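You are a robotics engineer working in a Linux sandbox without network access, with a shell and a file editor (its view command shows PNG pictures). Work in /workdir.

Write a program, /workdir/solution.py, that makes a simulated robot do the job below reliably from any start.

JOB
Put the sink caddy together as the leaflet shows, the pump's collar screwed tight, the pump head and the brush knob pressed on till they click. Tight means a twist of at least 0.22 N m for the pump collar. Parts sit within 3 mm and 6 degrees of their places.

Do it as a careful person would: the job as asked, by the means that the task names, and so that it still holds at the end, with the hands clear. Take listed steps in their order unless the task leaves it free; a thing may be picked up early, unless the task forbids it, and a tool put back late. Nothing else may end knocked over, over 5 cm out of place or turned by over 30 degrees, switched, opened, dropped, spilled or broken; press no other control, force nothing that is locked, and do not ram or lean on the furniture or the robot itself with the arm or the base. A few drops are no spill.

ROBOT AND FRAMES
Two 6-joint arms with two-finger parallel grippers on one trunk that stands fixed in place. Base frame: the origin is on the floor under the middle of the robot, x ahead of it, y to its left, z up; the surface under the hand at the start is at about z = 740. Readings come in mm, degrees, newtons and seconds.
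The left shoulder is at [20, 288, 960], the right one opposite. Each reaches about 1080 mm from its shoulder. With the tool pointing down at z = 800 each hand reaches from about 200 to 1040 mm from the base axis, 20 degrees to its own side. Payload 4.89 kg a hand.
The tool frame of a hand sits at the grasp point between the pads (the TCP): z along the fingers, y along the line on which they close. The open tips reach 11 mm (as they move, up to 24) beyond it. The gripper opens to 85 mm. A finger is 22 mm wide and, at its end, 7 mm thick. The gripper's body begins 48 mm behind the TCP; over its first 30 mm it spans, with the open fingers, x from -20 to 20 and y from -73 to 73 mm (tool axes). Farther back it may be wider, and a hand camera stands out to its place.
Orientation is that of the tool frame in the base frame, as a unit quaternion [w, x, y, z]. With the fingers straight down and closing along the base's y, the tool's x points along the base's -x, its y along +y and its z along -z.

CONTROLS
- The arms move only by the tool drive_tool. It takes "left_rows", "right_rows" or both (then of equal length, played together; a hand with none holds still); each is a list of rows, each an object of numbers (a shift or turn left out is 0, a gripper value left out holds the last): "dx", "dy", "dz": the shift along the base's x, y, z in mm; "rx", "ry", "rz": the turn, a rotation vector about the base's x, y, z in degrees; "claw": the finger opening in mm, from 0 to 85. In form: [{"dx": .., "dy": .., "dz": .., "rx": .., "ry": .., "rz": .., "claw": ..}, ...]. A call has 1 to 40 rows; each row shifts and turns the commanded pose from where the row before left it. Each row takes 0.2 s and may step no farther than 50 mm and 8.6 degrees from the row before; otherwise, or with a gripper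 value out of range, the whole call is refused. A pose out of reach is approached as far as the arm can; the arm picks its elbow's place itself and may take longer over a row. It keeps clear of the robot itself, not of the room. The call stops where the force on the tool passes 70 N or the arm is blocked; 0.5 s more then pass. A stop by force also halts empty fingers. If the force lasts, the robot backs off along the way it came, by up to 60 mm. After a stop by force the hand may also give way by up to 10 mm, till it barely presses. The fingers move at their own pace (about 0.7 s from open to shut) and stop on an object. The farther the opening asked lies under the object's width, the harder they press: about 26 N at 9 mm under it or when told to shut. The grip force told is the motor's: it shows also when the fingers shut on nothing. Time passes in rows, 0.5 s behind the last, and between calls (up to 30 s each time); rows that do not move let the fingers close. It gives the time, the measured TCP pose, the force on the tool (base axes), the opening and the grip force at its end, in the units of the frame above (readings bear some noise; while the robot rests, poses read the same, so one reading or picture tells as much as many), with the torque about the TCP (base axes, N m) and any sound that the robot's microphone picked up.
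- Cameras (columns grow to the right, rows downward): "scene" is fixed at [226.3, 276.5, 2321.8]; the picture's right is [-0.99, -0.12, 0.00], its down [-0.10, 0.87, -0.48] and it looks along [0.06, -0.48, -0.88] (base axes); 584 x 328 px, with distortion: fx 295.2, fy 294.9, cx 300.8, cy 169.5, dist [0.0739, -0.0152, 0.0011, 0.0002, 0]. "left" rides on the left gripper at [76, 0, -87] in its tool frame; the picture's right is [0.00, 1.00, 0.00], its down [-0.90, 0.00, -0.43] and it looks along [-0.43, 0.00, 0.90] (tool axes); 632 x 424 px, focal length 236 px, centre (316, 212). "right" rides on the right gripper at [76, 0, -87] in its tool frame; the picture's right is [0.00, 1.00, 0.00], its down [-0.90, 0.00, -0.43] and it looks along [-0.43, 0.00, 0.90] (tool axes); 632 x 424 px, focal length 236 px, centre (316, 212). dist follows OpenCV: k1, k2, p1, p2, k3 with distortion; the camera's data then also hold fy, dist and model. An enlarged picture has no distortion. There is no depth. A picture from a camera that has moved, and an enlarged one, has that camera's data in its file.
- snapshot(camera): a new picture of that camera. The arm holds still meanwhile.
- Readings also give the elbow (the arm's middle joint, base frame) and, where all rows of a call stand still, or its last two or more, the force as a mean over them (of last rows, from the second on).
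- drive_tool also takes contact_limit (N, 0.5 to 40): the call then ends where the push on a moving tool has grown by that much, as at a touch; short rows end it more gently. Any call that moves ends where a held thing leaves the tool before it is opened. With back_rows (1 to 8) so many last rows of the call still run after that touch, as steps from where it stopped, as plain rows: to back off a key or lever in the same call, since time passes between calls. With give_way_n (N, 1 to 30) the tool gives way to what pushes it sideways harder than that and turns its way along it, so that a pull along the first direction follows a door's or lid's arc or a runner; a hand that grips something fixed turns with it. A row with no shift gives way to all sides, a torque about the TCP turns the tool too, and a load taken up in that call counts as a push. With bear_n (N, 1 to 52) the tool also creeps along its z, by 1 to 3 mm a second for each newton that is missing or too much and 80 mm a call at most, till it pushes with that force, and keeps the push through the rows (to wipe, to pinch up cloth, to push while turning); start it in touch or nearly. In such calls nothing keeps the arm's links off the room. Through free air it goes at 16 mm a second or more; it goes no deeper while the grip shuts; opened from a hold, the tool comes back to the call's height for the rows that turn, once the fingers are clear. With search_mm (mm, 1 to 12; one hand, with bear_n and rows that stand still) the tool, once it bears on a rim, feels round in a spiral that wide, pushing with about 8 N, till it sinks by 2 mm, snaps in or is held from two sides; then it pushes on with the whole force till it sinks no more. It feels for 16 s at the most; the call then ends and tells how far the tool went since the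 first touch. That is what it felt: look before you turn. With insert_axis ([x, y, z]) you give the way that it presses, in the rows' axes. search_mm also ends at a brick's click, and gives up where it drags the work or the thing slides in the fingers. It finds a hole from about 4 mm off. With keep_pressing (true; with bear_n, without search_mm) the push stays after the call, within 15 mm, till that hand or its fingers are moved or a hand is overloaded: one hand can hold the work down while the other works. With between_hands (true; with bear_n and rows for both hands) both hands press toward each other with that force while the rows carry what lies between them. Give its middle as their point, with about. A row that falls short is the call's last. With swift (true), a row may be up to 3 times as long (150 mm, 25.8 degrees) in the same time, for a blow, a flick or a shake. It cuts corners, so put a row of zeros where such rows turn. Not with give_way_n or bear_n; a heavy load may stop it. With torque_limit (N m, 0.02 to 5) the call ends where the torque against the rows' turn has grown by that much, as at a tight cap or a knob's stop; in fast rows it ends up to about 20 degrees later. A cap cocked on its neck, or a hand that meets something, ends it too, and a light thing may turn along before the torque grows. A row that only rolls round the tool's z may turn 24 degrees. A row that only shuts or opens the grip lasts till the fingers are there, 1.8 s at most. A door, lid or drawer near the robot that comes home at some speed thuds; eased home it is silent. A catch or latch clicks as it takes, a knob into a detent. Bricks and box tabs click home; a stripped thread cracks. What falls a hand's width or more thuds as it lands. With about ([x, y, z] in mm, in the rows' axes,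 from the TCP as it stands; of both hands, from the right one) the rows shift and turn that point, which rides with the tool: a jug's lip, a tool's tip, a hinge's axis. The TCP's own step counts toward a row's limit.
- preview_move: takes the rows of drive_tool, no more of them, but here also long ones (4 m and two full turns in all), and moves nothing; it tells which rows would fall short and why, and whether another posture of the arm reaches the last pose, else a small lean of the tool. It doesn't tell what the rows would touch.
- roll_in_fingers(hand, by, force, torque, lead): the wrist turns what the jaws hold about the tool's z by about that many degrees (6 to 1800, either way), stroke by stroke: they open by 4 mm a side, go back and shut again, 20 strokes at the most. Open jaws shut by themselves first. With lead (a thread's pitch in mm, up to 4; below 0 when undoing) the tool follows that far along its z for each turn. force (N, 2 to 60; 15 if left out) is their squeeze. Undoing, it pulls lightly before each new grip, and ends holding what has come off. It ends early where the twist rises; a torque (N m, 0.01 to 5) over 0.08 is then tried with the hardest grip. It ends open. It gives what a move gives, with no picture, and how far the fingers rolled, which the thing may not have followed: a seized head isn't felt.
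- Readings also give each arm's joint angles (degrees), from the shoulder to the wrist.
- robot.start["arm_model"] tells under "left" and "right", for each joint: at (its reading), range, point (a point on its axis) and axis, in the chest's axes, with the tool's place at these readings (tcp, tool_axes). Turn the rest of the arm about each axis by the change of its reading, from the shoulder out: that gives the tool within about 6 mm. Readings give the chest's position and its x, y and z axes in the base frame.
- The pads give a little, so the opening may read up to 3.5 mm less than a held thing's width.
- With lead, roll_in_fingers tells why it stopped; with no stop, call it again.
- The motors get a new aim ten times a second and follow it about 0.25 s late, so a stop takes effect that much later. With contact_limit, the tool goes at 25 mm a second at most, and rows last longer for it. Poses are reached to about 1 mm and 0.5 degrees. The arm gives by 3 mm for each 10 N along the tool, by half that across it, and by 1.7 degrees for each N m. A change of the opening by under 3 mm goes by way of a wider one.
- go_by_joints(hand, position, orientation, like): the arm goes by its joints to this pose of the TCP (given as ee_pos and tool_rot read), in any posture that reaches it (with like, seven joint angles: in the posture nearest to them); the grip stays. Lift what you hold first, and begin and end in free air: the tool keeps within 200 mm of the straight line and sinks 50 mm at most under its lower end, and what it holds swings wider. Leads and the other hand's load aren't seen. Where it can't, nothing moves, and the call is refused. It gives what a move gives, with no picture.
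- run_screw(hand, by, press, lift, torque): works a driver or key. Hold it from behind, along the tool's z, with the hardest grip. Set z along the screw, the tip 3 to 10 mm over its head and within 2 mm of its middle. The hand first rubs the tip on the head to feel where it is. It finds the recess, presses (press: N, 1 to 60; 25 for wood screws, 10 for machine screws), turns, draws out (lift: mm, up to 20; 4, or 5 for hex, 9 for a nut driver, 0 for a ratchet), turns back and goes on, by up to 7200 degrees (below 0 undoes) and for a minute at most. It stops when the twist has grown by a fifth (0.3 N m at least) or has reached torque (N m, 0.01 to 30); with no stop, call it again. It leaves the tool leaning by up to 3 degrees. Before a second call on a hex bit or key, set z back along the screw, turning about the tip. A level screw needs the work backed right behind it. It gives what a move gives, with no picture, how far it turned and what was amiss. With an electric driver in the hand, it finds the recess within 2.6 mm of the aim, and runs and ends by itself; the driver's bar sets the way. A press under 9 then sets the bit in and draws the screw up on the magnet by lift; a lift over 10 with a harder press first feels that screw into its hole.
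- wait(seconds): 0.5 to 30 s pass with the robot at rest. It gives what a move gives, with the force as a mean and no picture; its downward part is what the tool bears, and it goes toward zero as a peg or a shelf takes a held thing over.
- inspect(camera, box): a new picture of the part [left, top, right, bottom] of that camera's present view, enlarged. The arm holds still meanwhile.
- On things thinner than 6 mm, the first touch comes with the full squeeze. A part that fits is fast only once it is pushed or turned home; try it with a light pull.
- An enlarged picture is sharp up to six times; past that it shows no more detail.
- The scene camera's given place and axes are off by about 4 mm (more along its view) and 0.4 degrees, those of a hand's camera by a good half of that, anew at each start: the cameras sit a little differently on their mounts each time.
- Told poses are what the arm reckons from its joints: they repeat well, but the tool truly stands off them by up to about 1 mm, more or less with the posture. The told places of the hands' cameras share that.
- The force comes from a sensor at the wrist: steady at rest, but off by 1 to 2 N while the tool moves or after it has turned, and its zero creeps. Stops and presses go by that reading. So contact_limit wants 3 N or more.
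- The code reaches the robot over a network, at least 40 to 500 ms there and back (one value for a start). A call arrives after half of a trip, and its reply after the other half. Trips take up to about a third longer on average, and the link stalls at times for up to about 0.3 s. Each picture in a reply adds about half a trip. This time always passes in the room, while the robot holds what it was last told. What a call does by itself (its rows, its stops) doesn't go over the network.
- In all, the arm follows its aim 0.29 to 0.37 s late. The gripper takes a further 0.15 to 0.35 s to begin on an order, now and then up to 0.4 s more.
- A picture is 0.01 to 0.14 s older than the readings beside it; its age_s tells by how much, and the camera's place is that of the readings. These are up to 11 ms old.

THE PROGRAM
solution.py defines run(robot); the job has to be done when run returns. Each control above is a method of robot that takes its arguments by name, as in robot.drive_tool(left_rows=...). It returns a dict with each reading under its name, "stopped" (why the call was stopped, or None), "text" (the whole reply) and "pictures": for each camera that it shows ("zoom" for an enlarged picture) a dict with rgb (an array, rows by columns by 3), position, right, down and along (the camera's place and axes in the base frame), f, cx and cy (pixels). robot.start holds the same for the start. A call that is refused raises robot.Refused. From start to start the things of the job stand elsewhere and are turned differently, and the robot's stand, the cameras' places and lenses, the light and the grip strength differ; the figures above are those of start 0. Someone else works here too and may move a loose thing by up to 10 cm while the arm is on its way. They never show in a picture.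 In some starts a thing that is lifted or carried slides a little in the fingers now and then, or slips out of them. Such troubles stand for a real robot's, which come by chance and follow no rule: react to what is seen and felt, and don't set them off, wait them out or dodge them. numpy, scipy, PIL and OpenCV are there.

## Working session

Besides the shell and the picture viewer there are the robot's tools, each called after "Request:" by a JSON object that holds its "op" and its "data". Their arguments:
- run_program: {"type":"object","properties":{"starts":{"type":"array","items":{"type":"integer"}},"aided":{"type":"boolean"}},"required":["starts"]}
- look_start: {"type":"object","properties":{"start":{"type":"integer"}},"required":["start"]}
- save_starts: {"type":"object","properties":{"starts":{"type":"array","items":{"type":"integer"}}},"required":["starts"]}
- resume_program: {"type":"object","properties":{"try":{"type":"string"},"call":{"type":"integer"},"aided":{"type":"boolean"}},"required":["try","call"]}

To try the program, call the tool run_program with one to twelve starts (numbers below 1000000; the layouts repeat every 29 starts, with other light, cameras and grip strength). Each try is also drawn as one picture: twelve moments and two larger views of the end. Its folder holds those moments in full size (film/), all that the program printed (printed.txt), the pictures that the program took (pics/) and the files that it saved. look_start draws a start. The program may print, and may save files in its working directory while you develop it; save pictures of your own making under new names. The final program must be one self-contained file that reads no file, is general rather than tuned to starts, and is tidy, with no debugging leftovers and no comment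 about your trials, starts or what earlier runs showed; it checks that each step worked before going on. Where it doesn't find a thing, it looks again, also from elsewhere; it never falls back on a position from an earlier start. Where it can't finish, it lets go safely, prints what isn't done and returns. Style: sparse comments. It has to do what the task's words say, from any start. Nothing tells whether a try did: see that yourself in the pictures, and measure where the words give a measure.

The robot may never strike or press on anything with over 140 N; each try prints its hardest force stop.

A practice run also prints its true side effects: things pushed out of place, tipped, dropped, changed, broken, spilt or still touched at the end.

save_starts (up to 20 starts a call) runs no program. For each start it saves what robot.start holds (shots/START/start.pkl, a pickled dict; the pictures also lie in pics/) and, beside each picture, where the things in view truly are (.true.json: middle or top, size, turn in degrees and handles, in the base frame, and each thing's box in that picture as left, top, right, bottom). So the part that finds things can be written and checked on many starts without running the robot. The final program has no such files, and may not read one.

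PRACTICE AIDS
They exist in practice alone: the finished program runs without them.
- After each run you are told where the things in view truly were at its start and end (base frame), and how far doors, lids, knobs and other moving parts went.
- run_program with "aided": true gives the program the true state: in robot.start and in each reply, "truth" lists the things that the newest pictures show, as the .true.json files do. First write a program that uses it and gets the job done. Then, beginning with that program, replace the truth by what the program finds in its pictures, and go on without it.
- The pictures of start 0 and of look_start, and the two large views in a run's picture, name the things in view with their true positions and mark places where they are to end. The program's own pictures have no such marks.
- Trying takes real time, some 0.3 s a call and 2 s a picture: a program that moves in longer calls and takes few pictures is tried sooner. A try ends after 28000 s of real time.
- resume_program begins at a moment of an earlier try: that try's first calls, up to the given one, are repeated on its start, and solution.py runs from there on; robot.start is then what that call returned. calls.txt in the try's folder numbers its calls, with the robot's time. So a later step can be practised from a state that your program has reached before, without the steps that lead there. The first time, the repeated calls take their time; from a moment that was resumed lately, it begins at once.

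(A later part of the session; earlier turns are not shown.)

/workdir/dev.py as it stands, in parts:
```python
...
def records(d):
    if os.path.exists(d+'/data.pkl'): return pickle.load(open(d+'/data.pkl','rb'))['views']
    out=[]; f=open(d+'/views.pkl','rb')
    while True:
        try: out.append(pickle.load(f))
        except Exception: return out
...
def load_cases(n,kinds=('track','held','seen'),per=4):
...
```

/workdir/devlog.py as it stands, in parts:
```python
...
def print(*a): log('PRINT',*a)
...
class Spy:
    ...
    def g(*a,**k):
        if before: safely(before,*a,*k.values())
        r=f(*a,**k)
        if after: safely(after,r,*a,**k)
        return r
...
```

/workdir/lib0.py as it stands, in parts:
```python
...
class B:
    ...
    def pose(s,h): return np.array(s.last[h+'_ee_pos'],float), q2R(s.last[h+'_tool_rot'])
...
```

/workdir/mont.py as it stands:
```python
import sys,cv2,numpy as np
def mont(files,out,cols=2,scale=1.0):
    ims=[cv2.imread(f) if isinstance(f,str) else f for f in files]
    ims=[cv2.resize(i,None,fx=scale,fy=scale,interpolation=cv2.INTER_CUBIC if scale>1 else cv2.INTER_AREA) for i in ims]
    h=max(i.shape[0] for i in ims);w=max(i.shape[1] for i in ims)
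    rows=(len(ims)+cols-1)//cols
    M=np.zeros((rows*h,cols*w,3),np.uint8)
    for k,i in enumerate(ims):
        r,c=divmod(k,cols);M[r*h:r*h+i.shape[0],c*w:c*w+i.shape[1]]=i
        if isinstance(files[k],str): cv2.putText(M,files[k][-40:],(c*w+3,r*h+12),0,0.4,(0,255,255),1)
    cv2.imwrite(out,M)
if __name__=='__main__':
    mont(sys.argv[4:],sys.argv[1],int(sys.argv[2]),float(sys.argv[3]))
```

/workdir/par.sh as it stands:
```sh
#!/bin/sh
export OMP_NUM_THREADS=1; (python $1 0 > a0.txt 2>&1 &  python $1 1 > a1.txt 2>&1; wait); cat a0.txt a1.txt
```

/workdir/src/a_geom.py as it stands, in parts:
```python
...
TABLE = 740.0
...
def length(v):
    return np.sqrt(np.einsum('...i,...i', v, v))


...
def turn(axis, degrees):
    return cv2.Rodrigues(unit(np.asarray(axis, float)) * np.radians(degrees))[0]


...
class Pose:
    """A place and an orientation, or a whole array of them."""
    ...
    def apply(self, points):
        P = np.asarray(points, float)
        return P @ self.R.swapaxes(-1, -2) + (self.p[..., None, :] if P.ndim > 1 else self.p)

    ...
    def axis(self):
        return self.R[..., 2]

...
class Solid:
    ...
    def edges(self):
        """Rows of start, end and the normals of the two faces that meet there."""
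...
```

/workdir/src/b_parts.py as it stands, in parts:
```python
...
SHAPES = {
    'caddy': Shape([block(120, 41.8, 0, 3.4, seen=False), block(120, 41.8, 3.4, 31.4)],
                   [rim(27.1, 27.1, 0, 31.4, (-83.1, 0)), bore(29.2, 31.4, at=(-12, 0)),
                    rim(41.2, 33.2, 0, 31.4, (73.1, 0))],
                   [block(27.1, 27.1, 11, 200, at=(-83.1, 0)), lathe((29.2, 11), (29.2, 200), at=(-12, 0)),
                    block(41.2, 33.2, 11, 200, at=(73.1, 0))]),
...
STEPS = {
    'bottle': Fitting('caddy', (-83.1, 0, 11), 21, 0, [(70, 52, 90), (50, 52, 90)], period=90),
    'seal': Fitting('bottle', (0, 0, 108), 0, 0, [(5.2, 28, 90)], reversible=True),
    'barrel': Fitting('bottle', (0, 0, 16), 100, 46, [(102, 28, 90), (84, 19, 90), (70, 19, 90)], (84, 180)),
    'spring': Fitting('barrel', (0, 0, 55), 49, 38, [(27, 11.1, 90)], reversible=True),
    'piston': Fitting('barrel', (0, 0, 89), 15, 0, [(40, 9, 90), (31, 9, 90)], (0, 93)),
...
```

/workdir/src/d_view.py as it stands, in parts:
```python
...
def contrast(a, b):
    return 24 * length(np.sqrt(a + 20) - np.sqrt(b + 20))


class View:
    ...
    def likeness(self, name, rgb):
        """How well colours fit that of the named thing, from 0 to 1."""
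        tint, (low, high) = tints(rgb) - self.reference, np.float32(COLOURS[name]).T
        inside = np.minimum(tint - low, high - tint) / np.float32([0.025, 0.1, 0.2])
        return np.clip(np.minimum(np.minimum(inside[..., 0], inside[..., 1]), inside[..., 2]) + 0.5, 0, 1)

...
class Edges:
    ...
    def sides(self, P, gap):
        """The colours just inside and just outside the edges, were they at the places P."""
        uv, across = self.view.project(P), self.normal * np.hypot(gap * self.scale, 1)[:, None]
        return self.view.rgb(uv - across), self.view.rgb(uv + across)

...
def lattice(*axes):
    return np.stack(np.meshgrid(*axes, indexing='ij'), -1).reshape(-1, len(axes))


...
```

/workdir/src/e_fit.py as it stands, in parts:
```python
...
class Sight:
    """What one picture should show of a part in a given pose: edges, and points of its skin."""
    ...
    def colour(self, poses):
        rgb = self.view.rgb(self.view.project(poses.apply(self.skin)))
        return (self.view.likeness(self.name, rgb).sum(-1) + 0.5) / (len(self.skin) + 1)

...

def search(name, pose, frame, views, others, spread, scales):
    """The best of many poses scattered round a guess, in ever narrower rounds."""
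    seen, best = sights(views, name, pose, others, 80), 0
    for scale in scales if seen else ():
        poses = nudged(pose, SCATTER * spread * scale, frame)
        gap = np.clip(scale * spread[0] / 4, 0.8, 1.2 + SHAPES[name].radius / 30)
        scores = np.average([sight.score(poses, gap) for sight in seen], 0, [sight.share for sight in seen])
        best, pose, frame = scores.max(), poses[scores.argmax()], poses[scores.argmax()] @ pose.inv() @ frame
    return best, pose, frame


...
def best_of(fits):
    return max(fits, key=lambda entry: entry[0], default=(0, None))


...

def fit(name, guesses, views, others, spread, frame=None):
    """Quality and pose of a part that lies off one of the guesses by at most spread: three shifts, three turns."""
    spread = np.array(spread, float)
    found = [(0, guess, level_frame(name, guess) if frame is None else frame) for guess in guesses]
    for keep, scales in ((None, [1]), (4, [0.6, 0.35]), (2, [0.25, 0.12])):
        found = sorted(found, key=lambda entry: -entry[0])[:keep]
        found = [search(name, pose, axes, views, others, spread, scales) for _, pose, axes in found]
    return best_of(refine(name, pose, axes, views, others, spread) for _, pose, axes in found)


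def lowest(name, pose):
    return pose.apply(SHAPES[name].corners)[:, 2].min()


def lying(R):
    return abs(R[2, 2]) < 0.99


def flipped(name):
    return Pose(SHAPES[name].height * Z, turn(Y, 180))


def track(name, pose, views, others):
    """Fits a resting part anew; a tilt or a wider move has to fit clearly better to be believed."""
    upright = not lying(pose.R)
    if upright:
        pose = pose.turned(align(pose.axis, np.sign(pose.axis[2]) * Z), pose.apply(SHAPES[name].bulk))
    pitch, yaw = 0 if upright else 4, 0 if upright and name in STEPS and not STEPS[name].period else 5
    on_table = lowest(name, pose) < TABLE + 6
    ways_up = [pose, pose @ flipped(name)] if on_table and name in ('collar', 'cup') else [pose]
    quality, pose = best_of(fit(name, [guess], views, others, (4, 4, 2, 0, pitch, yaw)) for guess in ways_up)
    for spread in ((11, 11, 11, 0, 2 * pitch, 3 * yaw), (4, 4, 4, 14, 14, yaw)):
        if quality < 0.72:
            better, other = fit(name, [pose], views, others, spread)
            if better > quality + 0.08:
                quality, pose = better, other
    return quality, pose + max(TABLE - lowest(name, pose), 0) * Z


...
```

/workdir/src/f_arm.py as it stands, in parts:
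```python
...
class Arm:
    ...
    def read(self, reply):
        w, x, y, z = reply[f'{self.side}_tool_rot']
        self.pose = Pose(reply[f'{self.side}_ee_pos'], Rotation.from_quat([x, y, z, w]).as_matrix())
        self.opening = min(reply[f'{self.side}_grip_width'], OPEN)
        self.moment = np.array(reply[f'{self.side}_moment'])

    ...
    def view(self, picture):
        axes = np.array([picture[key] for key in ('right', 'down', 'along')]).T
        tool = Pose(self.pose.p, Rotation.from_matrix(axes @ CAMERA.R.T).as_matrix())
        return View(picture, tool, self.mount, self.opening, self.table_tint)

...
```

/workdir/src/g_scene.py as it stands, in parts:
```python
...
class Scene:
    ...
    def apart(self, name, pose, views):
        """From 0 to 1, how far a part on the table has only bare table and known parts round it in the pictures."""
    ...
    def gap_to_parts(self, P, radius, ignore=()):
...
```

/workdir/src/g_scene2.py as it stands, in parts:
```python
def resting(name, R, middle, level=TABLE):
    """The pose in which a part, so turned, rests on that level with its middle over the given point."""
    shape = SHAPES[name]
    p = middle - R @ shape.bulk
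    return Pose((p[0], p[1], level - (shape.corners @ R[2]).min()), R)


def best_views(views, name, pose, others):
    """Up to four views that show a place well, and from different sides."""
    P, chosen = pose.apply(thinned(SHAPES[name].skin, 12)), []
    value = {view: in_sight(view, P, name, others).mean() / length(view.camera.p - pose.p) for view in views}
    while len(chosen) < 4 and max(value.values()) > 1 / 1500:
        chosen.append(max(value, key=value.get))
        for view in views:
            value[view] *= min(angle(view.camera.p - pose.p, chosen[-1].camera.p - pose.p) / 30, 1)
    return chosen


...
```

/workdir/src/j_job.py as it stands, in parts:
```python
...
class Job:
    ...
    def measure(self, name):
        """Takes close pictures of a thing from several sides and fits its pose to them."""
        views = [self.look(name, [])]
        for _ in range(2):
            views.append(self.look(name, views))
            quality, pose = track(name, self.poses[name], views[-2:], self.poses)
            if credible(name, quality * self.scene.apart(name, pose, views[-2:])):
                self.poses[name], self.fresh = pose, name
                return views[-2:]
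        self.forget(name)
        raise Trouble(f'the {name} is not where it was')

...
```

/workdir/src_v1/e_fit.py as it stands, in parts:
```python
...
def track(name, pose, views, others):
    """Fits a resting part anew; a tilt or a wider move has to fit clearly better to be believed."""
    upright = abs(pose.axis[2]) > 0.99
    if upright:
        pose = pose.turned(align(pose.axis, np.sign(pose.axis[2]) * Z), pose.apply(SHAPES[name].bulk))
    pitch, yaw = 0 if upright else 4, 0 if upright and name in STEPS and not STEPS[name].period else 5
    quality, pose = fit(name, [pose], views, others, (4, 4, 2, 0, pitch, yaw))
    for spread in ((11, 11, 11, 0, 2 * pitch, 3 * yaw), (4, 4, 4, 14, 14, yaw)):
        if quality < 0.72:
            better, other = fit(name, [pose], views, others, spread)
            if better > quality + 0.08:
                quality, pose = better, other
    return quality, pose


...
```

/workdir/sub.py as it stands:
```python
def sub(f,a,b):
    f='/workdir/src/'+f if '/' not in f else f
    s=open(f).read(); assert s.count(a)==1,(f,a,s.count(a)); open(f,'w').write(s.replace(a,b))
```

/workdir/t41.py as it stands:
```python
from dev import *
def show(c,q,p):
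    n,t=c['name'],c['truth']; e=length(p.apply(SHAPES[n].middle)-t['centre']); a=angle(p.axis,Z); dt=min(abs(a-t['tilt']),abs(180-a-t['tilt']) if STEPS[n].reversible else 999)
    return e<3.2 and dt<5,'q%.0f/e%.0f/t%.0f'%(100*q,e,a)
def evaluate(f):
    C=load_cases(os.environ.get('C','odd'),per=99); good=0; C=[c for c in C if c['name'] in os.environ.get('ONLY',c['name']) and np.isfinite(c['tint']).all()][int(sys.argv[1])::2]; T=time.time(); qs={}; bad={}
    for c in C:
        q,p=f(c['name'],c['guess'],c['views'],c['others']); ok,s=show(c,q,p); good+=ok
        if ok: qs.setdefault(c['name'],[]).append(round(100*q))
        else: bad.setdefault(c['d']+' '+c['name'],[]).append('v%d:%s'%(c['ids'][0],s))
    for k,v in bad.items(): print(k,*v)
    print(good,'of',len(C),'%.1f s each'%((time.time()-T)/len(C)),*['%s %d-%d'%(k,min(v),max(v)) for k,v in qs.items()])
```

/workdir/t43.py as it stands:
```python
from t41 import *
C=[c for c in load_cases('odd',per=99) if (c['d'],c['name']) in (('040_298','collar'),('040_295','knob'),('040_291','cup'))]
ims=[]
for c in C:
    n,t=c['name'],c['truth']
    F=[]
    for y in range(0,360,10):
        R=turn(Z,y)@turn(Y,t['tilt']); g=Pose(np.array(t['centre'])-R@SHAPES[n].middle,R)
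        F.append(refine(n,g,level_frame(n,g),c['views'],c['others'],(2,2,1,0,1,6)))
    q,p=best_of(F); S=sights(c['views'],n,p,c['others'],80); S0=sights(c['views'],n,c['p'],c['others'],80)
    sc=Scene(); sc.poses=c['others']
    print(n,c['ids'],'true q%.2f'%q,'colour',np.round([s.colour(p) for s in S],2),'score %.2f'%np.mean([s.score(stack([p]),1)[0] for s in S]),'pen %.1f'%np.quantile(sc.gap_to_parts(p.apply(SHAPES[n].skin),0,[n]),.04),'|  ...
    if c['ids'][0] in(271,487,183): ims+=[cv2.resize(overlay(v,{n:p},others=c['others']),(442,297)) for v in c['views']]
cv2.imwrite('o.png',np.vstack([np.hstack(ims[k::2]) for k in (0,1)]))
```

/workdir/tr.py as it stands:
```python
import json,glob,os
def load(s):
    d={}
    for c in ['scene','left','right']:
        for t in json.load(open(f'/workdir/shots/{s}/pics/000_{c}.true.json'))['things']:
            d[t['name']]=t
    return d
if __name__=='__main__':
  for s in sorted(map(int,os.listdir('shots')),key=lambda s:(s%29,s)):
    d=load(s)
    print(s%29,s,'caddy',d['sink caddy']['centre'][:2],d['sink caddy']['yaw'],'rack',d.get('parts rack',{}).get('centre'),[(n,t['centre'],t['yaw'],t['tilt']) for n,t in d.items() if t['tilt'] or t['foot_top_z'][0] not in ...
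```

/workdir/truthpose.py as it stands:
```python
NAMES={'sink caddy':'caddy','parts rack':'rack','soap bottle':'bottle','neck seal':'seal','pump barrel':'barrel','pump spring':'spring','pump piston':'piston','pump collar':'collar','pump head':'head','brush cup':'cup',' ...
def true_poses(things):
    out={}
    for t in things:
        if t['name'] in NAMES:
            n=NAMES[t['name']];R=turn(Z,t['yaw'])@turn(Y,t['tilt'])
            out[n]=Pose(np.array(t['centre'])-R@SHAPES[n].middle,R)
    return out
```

```bash
cd /workdir && cat > t44.py <<'E'
from t41 import *
def pen(name,pose,others):
    s=Scene(); s.poses=others; return np.quantile(s.gap_to_parts(pose.apply(SHAPES[name].skin),0,[name]),0.04)
def tumbled(name,pose,views,others):
    shape=SHAPES[name]; middle=pose.apply(shape.bulk); q0,p0=track(name,pose,views,others); found=[(q0+.05,p0)]
    if q0>0.72: return q0,p0
    reach=3+shape.radius/10
    for R in STEPS[name].rests:
        ys=range(0,360 if lying(R) else STEPS[name].period or 1,30)
        for off in lattice((-2,0,2),(-2,0,2),0):
            found.append(fit(name,[resting(name,turn(Z,y)@R,middle+off*reach) for y in ys],views,others,(reach*1.1,reach*1.1,1,0,2*lying(R),17*(len(ys)>1))))
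    found=[(q*(pen(name,p,others)>-2),p) for q,p in found]
    return best_of(found)
evaluate(tumbled)
E
time ./par.sh t44.py
```

```text
040_291 cup v487:q67/e1/t180
040_298 collar v125:q35/e7/t86 v154:q40/e8/t89 v183:q47/e6/t89 v238:q40/e7/t95 v291:q34/e5/t92
63 of 69 3.6 s each barrel 75-85 spring 43-54 head 57-76 piston 75-86 seal 76-77 knob 54-64 bottle 72-81 fin 71-80
040_295 knob v271:q51/e3/t88
040_298 collar v126:q50/e6/t88 v155:q31/e9/t88 v209:q39/e5/t93 v267:q46/e11/t90 v318:q36/e8/t88
62 of 68 3.6 s each barrel 75-85 head 57-79 knob 62-67 brush 70-73 seal 76-84 bottle 74-80 piston 73-83 cup 67-67 collar 69-69 fin 75-81 spring 48-48
real	4m13.114s
user	8m13.958s
sys	0m0.829s
```

```bash
cd /workdir && cat > t44.py <<'E'
from t41 import *
W=[1]
def score(self, poses, gap):
    inner, outer = self.edges.sides(poses.apply(self.points), gap)
    step = contrast(inner, outer)
    if not W[0]: return np.average(step / (step + float(os.environ.get('K',25))), -1, self.lengths)
    fits = step / (step + 25) * (0.25 + self.view.likeness(self.name, inner))
    return np.average(fits, -1, self.lengths) + 0.5 * self.colour(poses)
Sight.score=score
def pen(name,pose,others):
    s=Scene(); s.poses=others; return np.quantile(s.gap_to_parts(pose.apply(SHAPES[name].skin),0,[name]),0.04)
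def tumbled(name,pose,views,others):
    W[0]=1
    shape=SHAPES[name]; middle=pose.apply(shape.bulk); q0,p0=track(name,pose,views,others); found=[(q0+.05,p0)]
    if q0>0.72: return q0,p0
    reach=3+shape.radius/10
    W[0]=0
    for R in STEPS[name].rests:
        ys=range(0,360 if lying(R) else STEPS[name].period or 1,30)
        for off in lattice((-2,0,2),(-2,0,2),0):
            found.append(fit(name,[resting(name,turn(Z,y)@R,middle+off*reach) for y in ys],views,others,(reach*1.1,reach*1.1,1,0,2*lying(R),17*(len(ys)>1))))
    found=[(q*(pen(name,p,others)>-2),p) for q,p in found]
    return best_of(found)
evaluate(tumbled)
E
time ONLY="collar knob cup" ./par.sh t44.py; OMP_NUM_THREADS=1 python t43.py
```

```text
10 of 10 3.2 s each knob 59-63 cup 67-67 collar 49-69
040_291 cup v487:q67/e1/t180
040_295 knob v271:q51/e3/t88
8 of 10 3.4 s each knob 54-67 collar 60-65
cup [487, 488] true q0.68 colour [0.62 0.82] score 0.96 pen 0.2 | wrong q0.62 [0.59 0.83] score 0.93
cup [494, 495] true q0.54 colour [0.5  0.48] score 0.65 pen 30.0 | wrong q0.62 [0.53 0.48] score 0.67
knob [271, 272] true q0.41 colour [0.75 0.83] score 1.07 pen 9.3 | wrong q0.46 [0.72 0.81] score 1.07
knob [307, 308] true q0.52 colour [0.75 0.82] score 1.16 pen 9.5 | wrong q0.48 [0.72 0.84] score 1.11
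knob [340, 341] true q0.53 colour [0.88 0.85] score 1.17 pen 9.7 | wrong q0.62 [0.82 0.87] score 1.16
collar [125, 126] true q0.55 colour [0.38 0.48] score 0.68 pen 2.8 | wrong q0.30 [0.51 0.57] score 0.71
collar [126, 127] true q0.58 colour [0.47 0.52] score 0.78 pen 2.5 | wrong q0.53 [0.7  0.64] score 0.75
collar [154, 155] true q0.67 colour [0.53 0.4 ] score 0.61 pen 2.9 | wrong q0.29 [0.67 0.61] score 0.73
collar [155, 156] true q0.59 colour [0.4  0.45] score 0.61 pen 3.0 | wrong q0.33 [0.5  0.73] score 0.73
collar [183, 184] true q0.62 colour [0.41 0.5 ] score 0.62 pen 3.0 | wrong q0.41 [0.68 0.6 ] score 0.75
collar [209, 210] true q0.63 colour [0.65 0.44] score 0.72 pen 3.1 | wrong q0.46 [0.75 0.55] score 0.75
collar [238, 239] true q0.47 colour [0.47 0.46] score 0.64 pen 4.8 | wrong q0.44 [0.69 0.57] score 0.68
collar [267, 268] true q0.64 colour [0.57 0.49] score 0.72 pen 6.0 | wrong q0.41 [0.73 0.62] score 0.76
collar [291, 292] true q0.65 colour [0.48 0.56] score 0.59 pen 4.8 | wrong q0.41 [0.64 0.64] score 0.87
collar [318, 319] true q0.63 colour [0.51 0.46] score 0.55 pen 4.9 | wrong q0.46 [0.65 0.67] score 0.69
real	0m36.438s
user	1m9.569s
sys	0m0.483s
```

View /workdir/o.png

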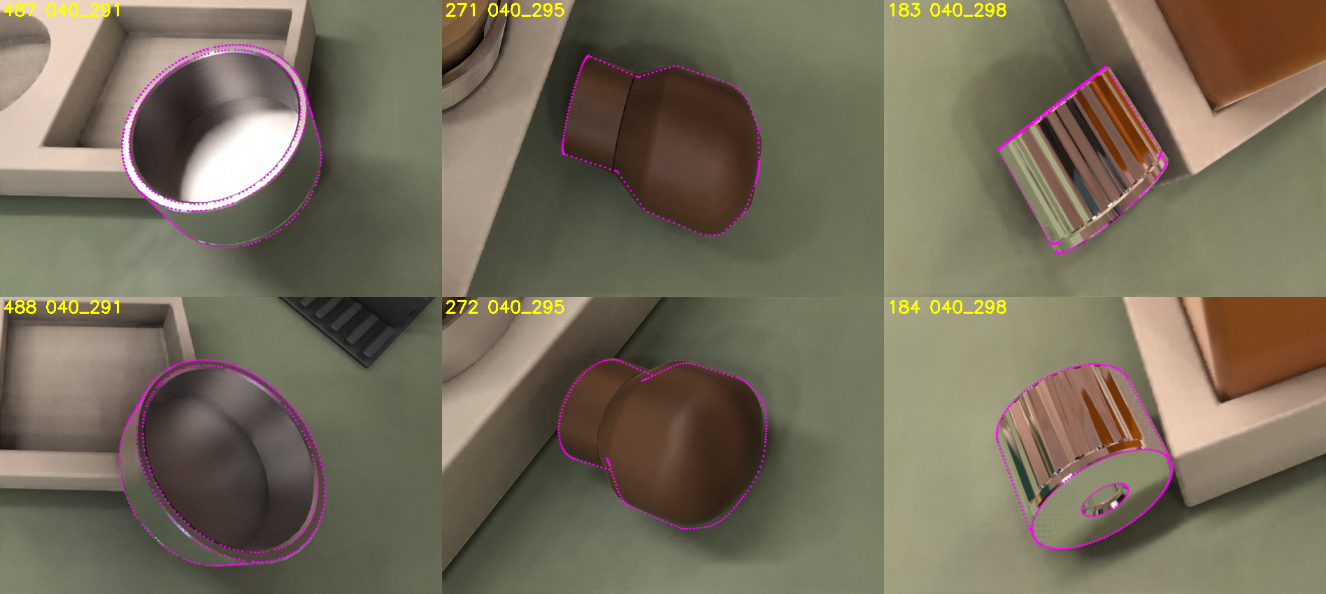

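```bash
cd /workdir && time ./par.sh t44.py; cat > t45.py <<'E'
from t41 import *
for n in ('cup','collar'):
  for src in ('odd',n):
    C=[c for c in load_cases(src,per=99 if src=='odd' else 1) if c['name']==n and lowest(n,c['p'])<TABLE+6 and abs(c['truth']['tilt']-90)>80][:40]
    out=[]
    for c in C:
        R=np.eye(3); g=Pose(np.array(c['truth']['centre'])-SHAPES[n].middle,R)
        qs=[fit(n,[h],c['views'],c['others'],(4,4,2,0,0,0))[0] for h in (g,g@flipped(n))]
        out.append('%s%d/%d'%('D' if c['truth']['tilt']>90 else '',100*qs[0],100*qs[1]))
    print(n,src,*out)
E
OMP_NUM_THREADS=1 python t45.py
```

```text
040_291 cup v487:q67/e1/t180
68 of 69 2.6 s each barrel 75-85 spring 43-54 head 57-76 piston 75-86 seal 76-77 knob 54-64 bottle 72-81 fin 71-81 collar 49-66
040_295 knob v271:q51/e3/t88
67 of 68 2.4 s each barrel 75-85 head 57-79 knob 62-67 brush 70-73 seal 76-84 bottle 74-80 piston 73-83 cup 67-67 collar 60-69 fin 75-81 spring 48-48
cup odd
cup cup 63/55 48/54 55/48 54/46 62/52 54/50 73/57 63/54 57/43 60/46 59/43 53/52 74/61 75/49 63/56 69/59 52/40 49/48 55/44 48/49 63/43 44/52 59/39 50/50 52/42 71/40 66/54 61/50 66/60 44/37 57/49 56/53 70/58 74/58
collar odd
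collar collar 73/44 71/36 72/43 0/0 75/45 63/36 71/45 59/40 60/39 69/41 70/44 48/35 73/42 60/33 69/43 57/30 75/47 64/36 65/41 66/38 70/47 65/47 72/50 71/36 64/41 53/39 70/44 61/44 77/49 59/34 79/50 73/43 70/41 51/32 71/45 59/36 64/43 59/39
real	3m0.560s
user	5m43.531s
sys	0m0.798s
```

```bash
cd /workdir && cat dev.py | head -80; cat > t45.py <<'E'
from t41 import *
n='cup'
C=[c for c in load_cases(n,per=3) if c['name']==n and lowest(n,c['p'])<TABLE+6 and abs(c['truth']['tilt']-90)>80][:60]
out=[]
for c in C:
    q,p=track(n,c['guess'],c['views'],c['others'])
    out.append('%s:%s%d%s'%(c['d'],'D' if c['truth']['tilt']>90 else '',100*q,'FLIP' if p.axis[2]<0 else ''))
print(*out)
E
OMP_NUM_THREADS=1 python t45.py; cat cases.py odd.py
```

```text
import glob,pickle,json,sys,os,time
for f in sorted(glob.glob('/workdir/src/*.py')): exec(compile(open(f).read(),f,'exec'))
exec(open('/workdir/truthpose.py').read())
from mont import mont
from tr import load
np.set_printoptions(precision=2,suppress=True,linewidth=200)
MOUNTS=pickle.load(open('/workdir/mounts.pkl','rb'))
def tp(t,n):
    R=turn(Z,t['yaw'])@turn(Y,t['tilt']); return Pose(np.array(t['centre'])-R@SHAPES[n].middle,R)
def records(d):
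    if os.path.exists(d+'/data.pkl'): return pickle.load(open(d+'/data.pkl','rb'))['views']
    out=[]; f=open(d+'/views.pkl','rb')
    while True:
        try: out.append(pickle.load(f))
        except Exception: return out
def fits_of(d):
    out=[]; f=open(d+'/fits.pkl','rb')
    while True:
        try: out.append(pickle.load(f))
        except Exception: return out
def load_views(d,pick=lambda r:True):
    out=[]; tint={'left':[],'right':[]}; R=records(d)
    last={r['side']:Pose(*r['tool']).inv()@Pose(*r['camera']) for r in R}
    for i,r in enumerate(R):
        r['id']=i; side=r['side']
        if not pick(r) and (r['tag']!='survey' or len(tint[side])>4): continue
        tool=Pose(*r['tool']); m=Pose(*MOUNTS[d,side][1:]) if (d,side) in MOUNTS else last[side]
        v=View(dict(rgb=cv2.imdecode(r['png'],1),f=r['f'],cx=r['cx'],cy=r['cy']),tool,m,r['opening'],np.median(tint[side],0) if tint[side] else None)
        if r['tag']=='survey' and v.table_tint is not None: tint[side].append(v.table_tint)
        if not pick(r): continue
        v.png=r['png']; v.id=i; v.tag=r['tag']; v.side=side; v.truth=r['truth']; v.fresh=r['fresh']; v.call=r['call']; v.held={n:Pose(*p) for n,p in r['held'].items()}; out.append(v)
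    return out
def overlay(v,poses,flip=True,scale=1,others={},text=''):
    im=cv2.resize(cv2.imdecode(v.png,1)[...,::-1],None,fx=scale,fy=scale,interpolation=cv2.INTER_CUBIC)
    for n,p in poses.items():
        S=Sight(v,n,p,others,400)
        for u in (S.edges.uv+.5)*scale-.5: cv2.circle(im,(int(round(u[0]*16)),int(round(u[1]*16))),14,(255,0,255),-1,cv2.LINE_AA,4) if abs(u).max()<3000 else 0
    im=im[::-1,::-1].copy() if flip else im
    cv2.putText(im,'%s %s %s'%(getattr(v,'id',''),getattr(v,'tag',''),text),(4,22),0,.8,(0,255,255),2)
    return im
DATA=[d for d in sorted(glob.glob('runs/02[56]*')) if os.path.exists(d+'/data.pkl')]
def load_cases(n,kinds=('track','held','seen'),per=4):
    out=[]; count={}
    for c in pickle.load(open('/workdir/cases/%s.pkl'%n,'rb')):
        n=c.get('n',n); k=c['d'],c['kind']; count[k]=count.get(k,0)+1
        if c['kind'] not in kinds or count[k]>per: continue
        c['views']=[]
        for i,r in zip(c['ids'],c['recs']):
            tool=Pose(*r['tool']); v=View(dict(rgb=cv2.imdecode(r['png'],1),f=r['f'],cx=r['cx'],cy=r['cy']),tool,tool.inv()@Pose(*r['camera']),r['opening'],c['tint'])
            v.png,v.id,v.tag=r['png'],i,c['d']; c['views'].append(v)
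            if c['kind']=='seen': v.held={k:Pose(*p) for k,p in r['held'].items()}
        c['others']={k:Pose(*p) for k,p in r['poses'].items()}; c['guess']=Pose(*r['held'][n]) if c['kind']=='held' else c['others'][n]
        c['real']=length(c['guess'].apply(SHAPES[n].middle)-c['truth']['centre'])<30; c['p']=Pose(*c['p']); c['name']=n
        out.append(c)
    return out
def replay(c):
    n,g,V,o=c['name'],c['guess'],c['views'],c['others']
    return track(n,g,V,o) if c['kind']=='track' else track_held(n,g,V[0],o) if c['kind']=='held' else refine(n,g,level_frame(n,g),V,o,(3,3,.2,0,0,0))
def surveys(d):
    R=records(d); out=[]
    for i,r in enumerate(R):
        if r['tag']=='survey' and i>1:
            if not out or out[-1][-1]!=i-1 or R[i]['call']-R[i-1]['call']>6: out.append([])
            out[-1].append(i)
    return R,out
028_151:63 028_151:62 028_154:56 028_154:54 028_157:61 028_157:54 028_160:73 028_160:64 028_161:56 028_161:60 028_162:59 028_162:53 028_166:75 028_166:76 028_168:63 028_168:69 032_174:53 032_174:51 032_177:56 032_177:48FLIP 032_185:63 032_185:51FLIP 032_196:59 032_196:50 032_202:52 032_202:72 033_175:66 033_175:61 033_179:66 033_179:41 033_181:53 033_181:53FLIP 033_182:70 033_182:72
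# collects recorded fits with truth into cases/<name>.pkl
from dev import *
from collections import defaultdict
os.makedirs('cases',exist_ok=True); C=defaultdict(list)
for d in sorted(sum((glob.glob('runs/%s*'%a) for a in sys.argv[1:]),[])):
    R=records(d); tint={}
    for side in('left','right'):
        t=[View(dict(rgb=cv2.imdecode(r['png'],1),f=1,cx=1,cy=1),Pose(),CAMERA,85).table_tint for r in [r for r in R if r['side']==side and r['tag']=='survey'][1:6]]
        tint[side]=np.median([x for x in t if x is not None],0)
    for kind,n,ids,q,p in fits_of(d):
        r=R[ids[-1]]
        if r['tag']=='survey' or n not in r['fresh'] or (kind=='held')!=(n in r['held']) or (kind!='held' and n not in r['poses']): continue
        C[n].append(dict(d=d[5:8]+'_'+d.split('start')[1],kind=kind,ids=ids,q=q,p=p,tint=tint[r['side']],recs=[{k:v for k,v in R[i].items() if k!='truth'} for i in ids],truth=r['truth'][n]))
for n,c in C.items(): pickle.dump(c,open('cases/%s.pkl'%n,'wb')); print(n,len(c),end='; ')
# collects close-up fits of tumbled parts into cases/odd.pkl, and of mirages into cases/mirage.pkl
from dev import *
C=[];M=[]
for d in sorted(sum((glob.glob('runs/%s*'%a) for a in sys.argv[1:]),[])):
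    if not os.path.exists(d+'/views.pkl'): continue
    R=records(d); tint={}
    for side in('left','right'):
        t=[View(dict(rgb=cv2.imdecode(r['png'],1),f=1,cx=1,cy=1),Pose(),CAMERA,85).table_tint for r in [r for r in R if r['side']==side and r['tag']=='survey'][1:6]]
        tint[side]=np.median([x for x in t if x is not None],0)
    for kind,n,ids,q,p in fits_of(d):
        r=R[(ids or [0])[-1]]
        if kind!='track' or r['tag']=='survey' or n not in r['poses'] or n not in r['truth'] or n not in STEPS: continue
        t=r['truth'][n]; g=Pose(*r['poses'][n]); off=length(g.apply(SHAPES[n].middle)-t['centre'])
        c=dict(n=n,d=d[5:8]+'_'+d.split('start')[1],kind=kind,ids=ids,q=q,p=p,tint=tint[r['side']],recs=[{k:v for k,v in R[i].items() if k!='truth'} for i in ids],truth=t)
        if off>45: M.append(c)
        elif n in r['fresh'] and (t['tilt']>8 or angle(g.axis,Z)>8): C.append(c)
pickle.dump(C,open('cases/odd.pkl','wb')); pickle.dump(M[::2],open('cases/mirage.pkl','wb')); print(len(C),len(M))
```

```bash
cd /workdir && grep -n "ways_up" final_038.py | head -3; cat > t45.py <<'E'
from dev import *
for d in sorted(glob.glob('runs/03[4-9]*')+glob.glob('runs/04*')):
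    if not os.path.exists(d+'/views.pkl'): continue
    R=records(d)
    for n in ('cup','collar'):
        ids=[i for i,r in enumerate(R) if n in r['truth'] and n in r['fresh'] and r['truth'][n]['tilt']>170 and r['tag']!='survey']
        if ids: print(d,n,ids[:20])
E
OMP_NUM_THREADS=1 python t45.py
```

```text
653:    ways_up = [pose, pose @ flipped(name)] if on_table and name in ('collar', 'cup') else [pose]
654:    quality, pose = best_of(fit(name, [guess], views, others, (4, 4, 2, 0, pitch, yaw)) for guess in ways_up)
```

```bash
cd /workdir && cat > ed.py <<'E'
from sub import sub
sub('e_fit.py','''    def score(self, poses, gap):
        inner, outer = self.edges.sides(poses.apply(self.points), gap)
        step = contrast(inner, outer)
        fits = step / (step + 25) * (0.25 + self.view.likeness(self.name, inner))
        return np.average(fits, -1, self.lengths) + 0.5 * self.colour(poses)
''','''    def score(self, poses, gap, by_colour):
        inner, outer = self.edges.sides(poses.apply(self.points), gap)
        step = contrast(inner, outer)
        fits = step / (step + 25) * (0.25 + by_colour * self.view.likeness(self.name, inner))
        return np.average(fits, -1, self.lengths) + 0.5 * by_colour * self.colour(poses)
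''')
sub('e_fit.py','def search(name, pose, frame, views, others, spread, scales):','def search(name, pose, frame, views, others, spread, scales, by_colour):')
sub('e_fit.py','''        scores = np.average([sight.score(poses, gap) for sight in seen], 0, [sight.share for sight in seen])
''','''        scores = np.average([sight.score(poses, gap, by_colour) for sight in seen], 0, [sight.share for sight in seen])
''')
sub('e_fit.py','def fit(name, guesses, views, others, spread, frame=None):','def fit(name, guesses, views, others, spread, frame=None, by_colour=True):')
sub('e_fit.py','spread, scales) for _, pose, axes in found]','spread, scales, by_colour) for _, pose, axes in found]')
sub('e_fit.py','''    on_table = lowest(name, pose) < TABLE + 6
    ways_up = [pose, pose @ flipped(name)] if on_table and name in ('collar', 'cup') else [pose]
    quality, pose = best_of(fit(name, [guess], views, others, (4, 4, 2, 0, pitch, yaw)) for guess in ways_up)
''','''    quality, pose = fit(name, [pose], views, others, (4, 4, 2, 0, pitch, yaw))
''')
sub('g_scene2.py','''def best_views(''','''def tumbled(scene, name, views):
    """Fits a part that may have fallen on the table, in every way in which it can rest about where it was seen."""
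    shape, step = SHAPES[name], STEPS[name]
    found = [track(name, scene.poses[name], views, scene.poses)]
    if found[0][0] > 0.72 or lowest(name, found[0][1]) > TABLE + 12:
        return found[0]
    reach, middle = 3.3 + shape.radius / 9, scene.poses[name].apply(shape.bulk)
    for R, shift in product(step.rests, 1.8 * reach * lattice((-1, 0, 1), (-1, 0, 1), 0)):
        period = 360 if lying(R) else step.period
        guesses = [resting(name, turn(Z, yaw) @ R, middle + shift) for yaw in range(0, period or 1, 30)]
        spread = reach, reach, 1, 0, 2 * lying(R), 17 * (period > 0)
        quality, pose = fit(name, guesses, views, scene.poses, spread, by_colour=False)
        if quality > 0.45 and np.quantile(scene.gap_to_parts(pose.apply(shape.skin), 0, [name]), 0.04) > -2:
            found.append((quality - 0.05, pose))
    # A cup that stands upright shows all the edges of one on its rim, too.
    return max(found, key=lambda entry: entry[0] - 0.11 * (name == 'cup' and entry[1].axis[2] < -0.9))


def best_views(''')
sub('j_job.py','''            quality, pose = track(name, self.poses[name], views[-2:], self.poses)
            if credible''','''            if self.tries[name] > 1 and name not in self.done:
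                quality, pose = tumbled(self.scene, name, views[-2:])
            else:
                quality, pose = track(name, self.poses[name], views[-2:], self.poses)
            if credible''')
E
python ed.py; cat > t44.py <<'E'
from t41 import *
def f(name,pose,views,others):
    s=Scene(); s.poses=others; return tumbled(s,name,views)
if os.environ.get('C')=='mirage':
    out=[]
    for c in [c for c in load_cases('mirage',per=3) if np.isfinite(c['tint']).all()][int(sys.argv[1])::2][:45]:
        s=Scene(); s.poses=c['others']; n=c['name']; q0,p0=track(n,c['guess'],c['views'],c['others']); q,p=f(n,c['guess'],c['views'],c['others'])
        out.append('%s:%d>%d'%(n,100*q0*s.apart(n,p0,c['views']),100*q*s.apart(n,p,c['views'])))
    print(*out)
else: evaluate(f)
E
grep -n "track\|tumbled" devlog.py; time ./par.sh t44.py;  time C=mirage ./par.sh t44.py
```

```text
60:hook(None,'track',lambda r,n,p,vs,o:log(' track',n,rec('track',n,vs,*r),ps(r[1]),err(n,r[1])))
61:hook(None,'track_held',lambda r,n,p,v,*a:log(' held',n,rec('held',n,[v],*r),'d',(r[1].p-p.p)@v.tool.R,'r',rotvec(r[1].R@p.R.T)@v.tool.R,err(n,r[1])))
034_183 head v247:q15/e20/t180
040_291 cup v487:q62/e1/t180
040_298 collar v238:q44/e14/t60
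040_318 head v316:q37/e13/t180
65 of 69 3.0 s each barrel 75-85 spring 38-49 head 54-73 piston 75-86 seal 72-77 knob 49-59 bottle 70-81 fin 66-76 collar 50-62
034_183 head v219:q25/e16/t180 v246:q15/e19/t180 v300:q26/e28/t97
040_295 knob v271:q46/e3/t88
64 of 68 2.8 s each barrel 75-85 head 52-79 knob 57-62 brush 65-73 seal 76-84 bottle 69-80 piston 73-83 cup 62-62 collar 55-64 fin 70-76 spring 43-43
collar:14>14 cup:30>30 fin:0>0 fin:0>0 fin:0>0 fin:0>0 fin:33>33 fin:0>0 brush:0>0 barrel:25>25 barrel:27>27 collar:17>17 bottle:0>0 bottle:0>0
collar:7>7 fin:0>0 fin:0>0 fin:0>0 fin:0>0 fin:0>0 fin:0>0 brush:0>0 brush:0>0 barrel:0>0 collar:11>11 collar:17>17 bottle:0>0
real	3m31.012s
user	6m41.774s
sys	0m0.815s

real	0m26.049s
user	0m46.551s
sys	0m0.205s
```

```bash
cd /workdir && python - <<'E'
from sub import sub
sub('g_scene2.py','if found[0][0] > 0.72 or lowest(name, found[0][1]) > TABLE + 12:','if found[0][0] > 0.72:')
E
cat > t45.py <<'E'
from t41 import *
for c in [c for c in load_cases('odd',per=99) if c['name']=='cup']:
    n='cup'; print(c['ids'],c['truth'],c['guess'].p,c['guess'].axis)
    m=c['guess'].apply(SHAPES[n].bulk)
    print(track(n,c['guess'],c['views'],c['others'])[0])
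    for R in STEPS[n].rests[::2]:
        print([show(c,*fit(n,[resting(n,R,m+s)],c['views'],c['others'],(6.4,6.4,1,0,0,0),by_colour=False))[1] for s in 11.5*lattice((-1,0,1),(-1,0,1),0)])
E
OMP_NUM_THREADS=1 python t45.py
```

```text
[487, 488] {'name': 'brush cup', 'centre': [722.0, -154.0, 790.0], 'size': [56.0, 56.0, 36.0], 'yaw': -83.0, 'tilt': 0, 'foot_top_z': [772.0, 808.0]} [ 721.26 -153.47  809.15] [ 0.  0. -1.]
0.6223141099506106
['q15/e33/t0', 'q15/e35/t0', 'q24/e32/t0', 'q15/e34/t0', 'q22/e33/t0', 'q23/e32/t0', 'q17/e35/t0', 'q18/e37/t0', 'q16/e35/t0']
['q13/e33/t180', 'q12/e34/t180', 'q20/e32/t180', 'q14/e34/t180', 'q21/e33/t180', 'q21/e34/t180', 'q21/e37/t180', 'q24/e35/t180', 'q19/e40/t180']
[494, 495] {'name': 'brush cup', 'centre': [680.0, -256.0, 768.0], 'size': [56.0, 56.0, 36.0], 'yaw': -45.0, 'tilt': 90, 'foot_top_z': [729.0, 807.0]} [ 667.12 -269.47  767.75] [ 0.71  0.71 -0.  ]
0.6234104498428557
['q13/e10/t0', 'q15/e12/t0', 'q15/e10/t0', 'q13/e14/t0', 'q15/e11/t0', 'q14/e11/t0', 'q14/e13/t0', 'q15/e11/t0', 'q15/e9/t0']
['q16/e12/t180', 'q15/e10/t180', 'q15/e10/t180', 'q15/e11/t180', 'q15/e10/t180', 'q15/e10/t180', 'q10/e26/t180', 'q13/e11/t180', 'q15/e10/t180']
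```

```bash
cd /workdir && python - <<'E'
from sub import sub
s=open('src/g_scene2.py').read()
a=s.index('def tumbled'); b=s.index('def best_views')
s=s[:a]+'''def tumbled(scene, name, views):
    """Fits a part that may have fallen: end for end too, and in each way to rest on the table about there."""
    shape, step, last = SHAPES[name], STEPS[name], scene.poses[name]
    as_it_was = track(name, last, views, scene.poses)
    if as_it_was[0] > 0.72 and last.axis[2] > -0.9:
        return as_it_was
    found, reach = [track(name, last @ flipped(name), views, scene.poses)], 3.3 + shape.radius / 9
    for R, spot in product(step.rests, last.apply(shape.bulk) + 1.8 * reach * lattice((-1, 0, 1), (-1, 0, 1), 0)):
        period = 360 if lying(R) else step.period
        guesses = [resting(name, turn(Z, yaw) @ R, spot) for yaw in range(0, period or 1, 30)]
        spread = reach, reach, 1, 0, 2 * lying(R), 17 * (period > 0)
        found.append(fit(name, guesses, views, scene.poses, spread, by_colour=False))
    found = [(quality - 0.05, pose) for quality, pose in found
             if quality > 0.45 and np.quantile(scene.gap_to_parts(pose.apply(shape.skin), 0, [name]), 0.04) > -2]
    # An upright cup shows all the edges that one on its rim would, so the latter has to fit clearly better.
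    return max([as_it_was] + found, key=lambda entry: entry[0] - 0.13 * (name == 'cup' and entry[1].axis[2] < -0.9))


'''+s[b:]
open('src/g_scene2.py','w').write(s)
E
time ./par.sh t44.py
cat > t45.py <<'E'
from t41 import *
for n in list(STEPS)[int(sys.argv[1])::2]:
    out=[];N=0
    for c in [c for c in load_cases(n,kinds=('track',),per=3) if np.isfinite(c['tint']).all() and c['real']][-14:]:
        s=Scene(); s.poses=c['others']; q0,p0=track(n,c['guess'],c['views'],c['others']); q,p=tumbled(s,n,c['views']); N+=1
        if length(p.p-p0.p)>1e-6: out.append('%s %s>%s'%(c['d'],show(c,q0,p0)[1],show(c,q,p)[1]))
    print(n,N,*out,flush=True)
E
time ./par.sh t45.py
```

```text
040_298 collar v238:q44/e14/t60
68 of 69 3.2 s each barrel 75-85 spring 38-49 head 52-73 piston 75-86 seal 72-77 knob 49-59 bottle 70-81 cup 61-61 fin 66-76 collar 50-62
040_295 knob v271:q46/e3/t88
67 of 68 3.1 s each barrel 75-85 head 52-79 knob 57-62 brush 65-73 seal 76-84 bottle 69-80 piston 73-83 cup 62-62 collar 55-64 fin 70-76 spring 43-43
bottle 14
barrel 14
piston 14
head 14
brush 14 033_182 q68/e0/t0>q70/e10/t180
grid 14
seal 14 033_179 q71/e1/t0>q75/e1/t180 033_181 q68/e1/t0>q69/e1/t180 033_183 q70/e0/t0>q73/e0/t180
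spring 14 032_176 q46/e1/t93>q48/e0/t90
collar 14
cup 14
knob 14
fin 14
real	3m43.601s
user	7m9.293s
sys	0m0.821s

real	3m2.084s
user	5m15.112s
sys	0m0.695s
```

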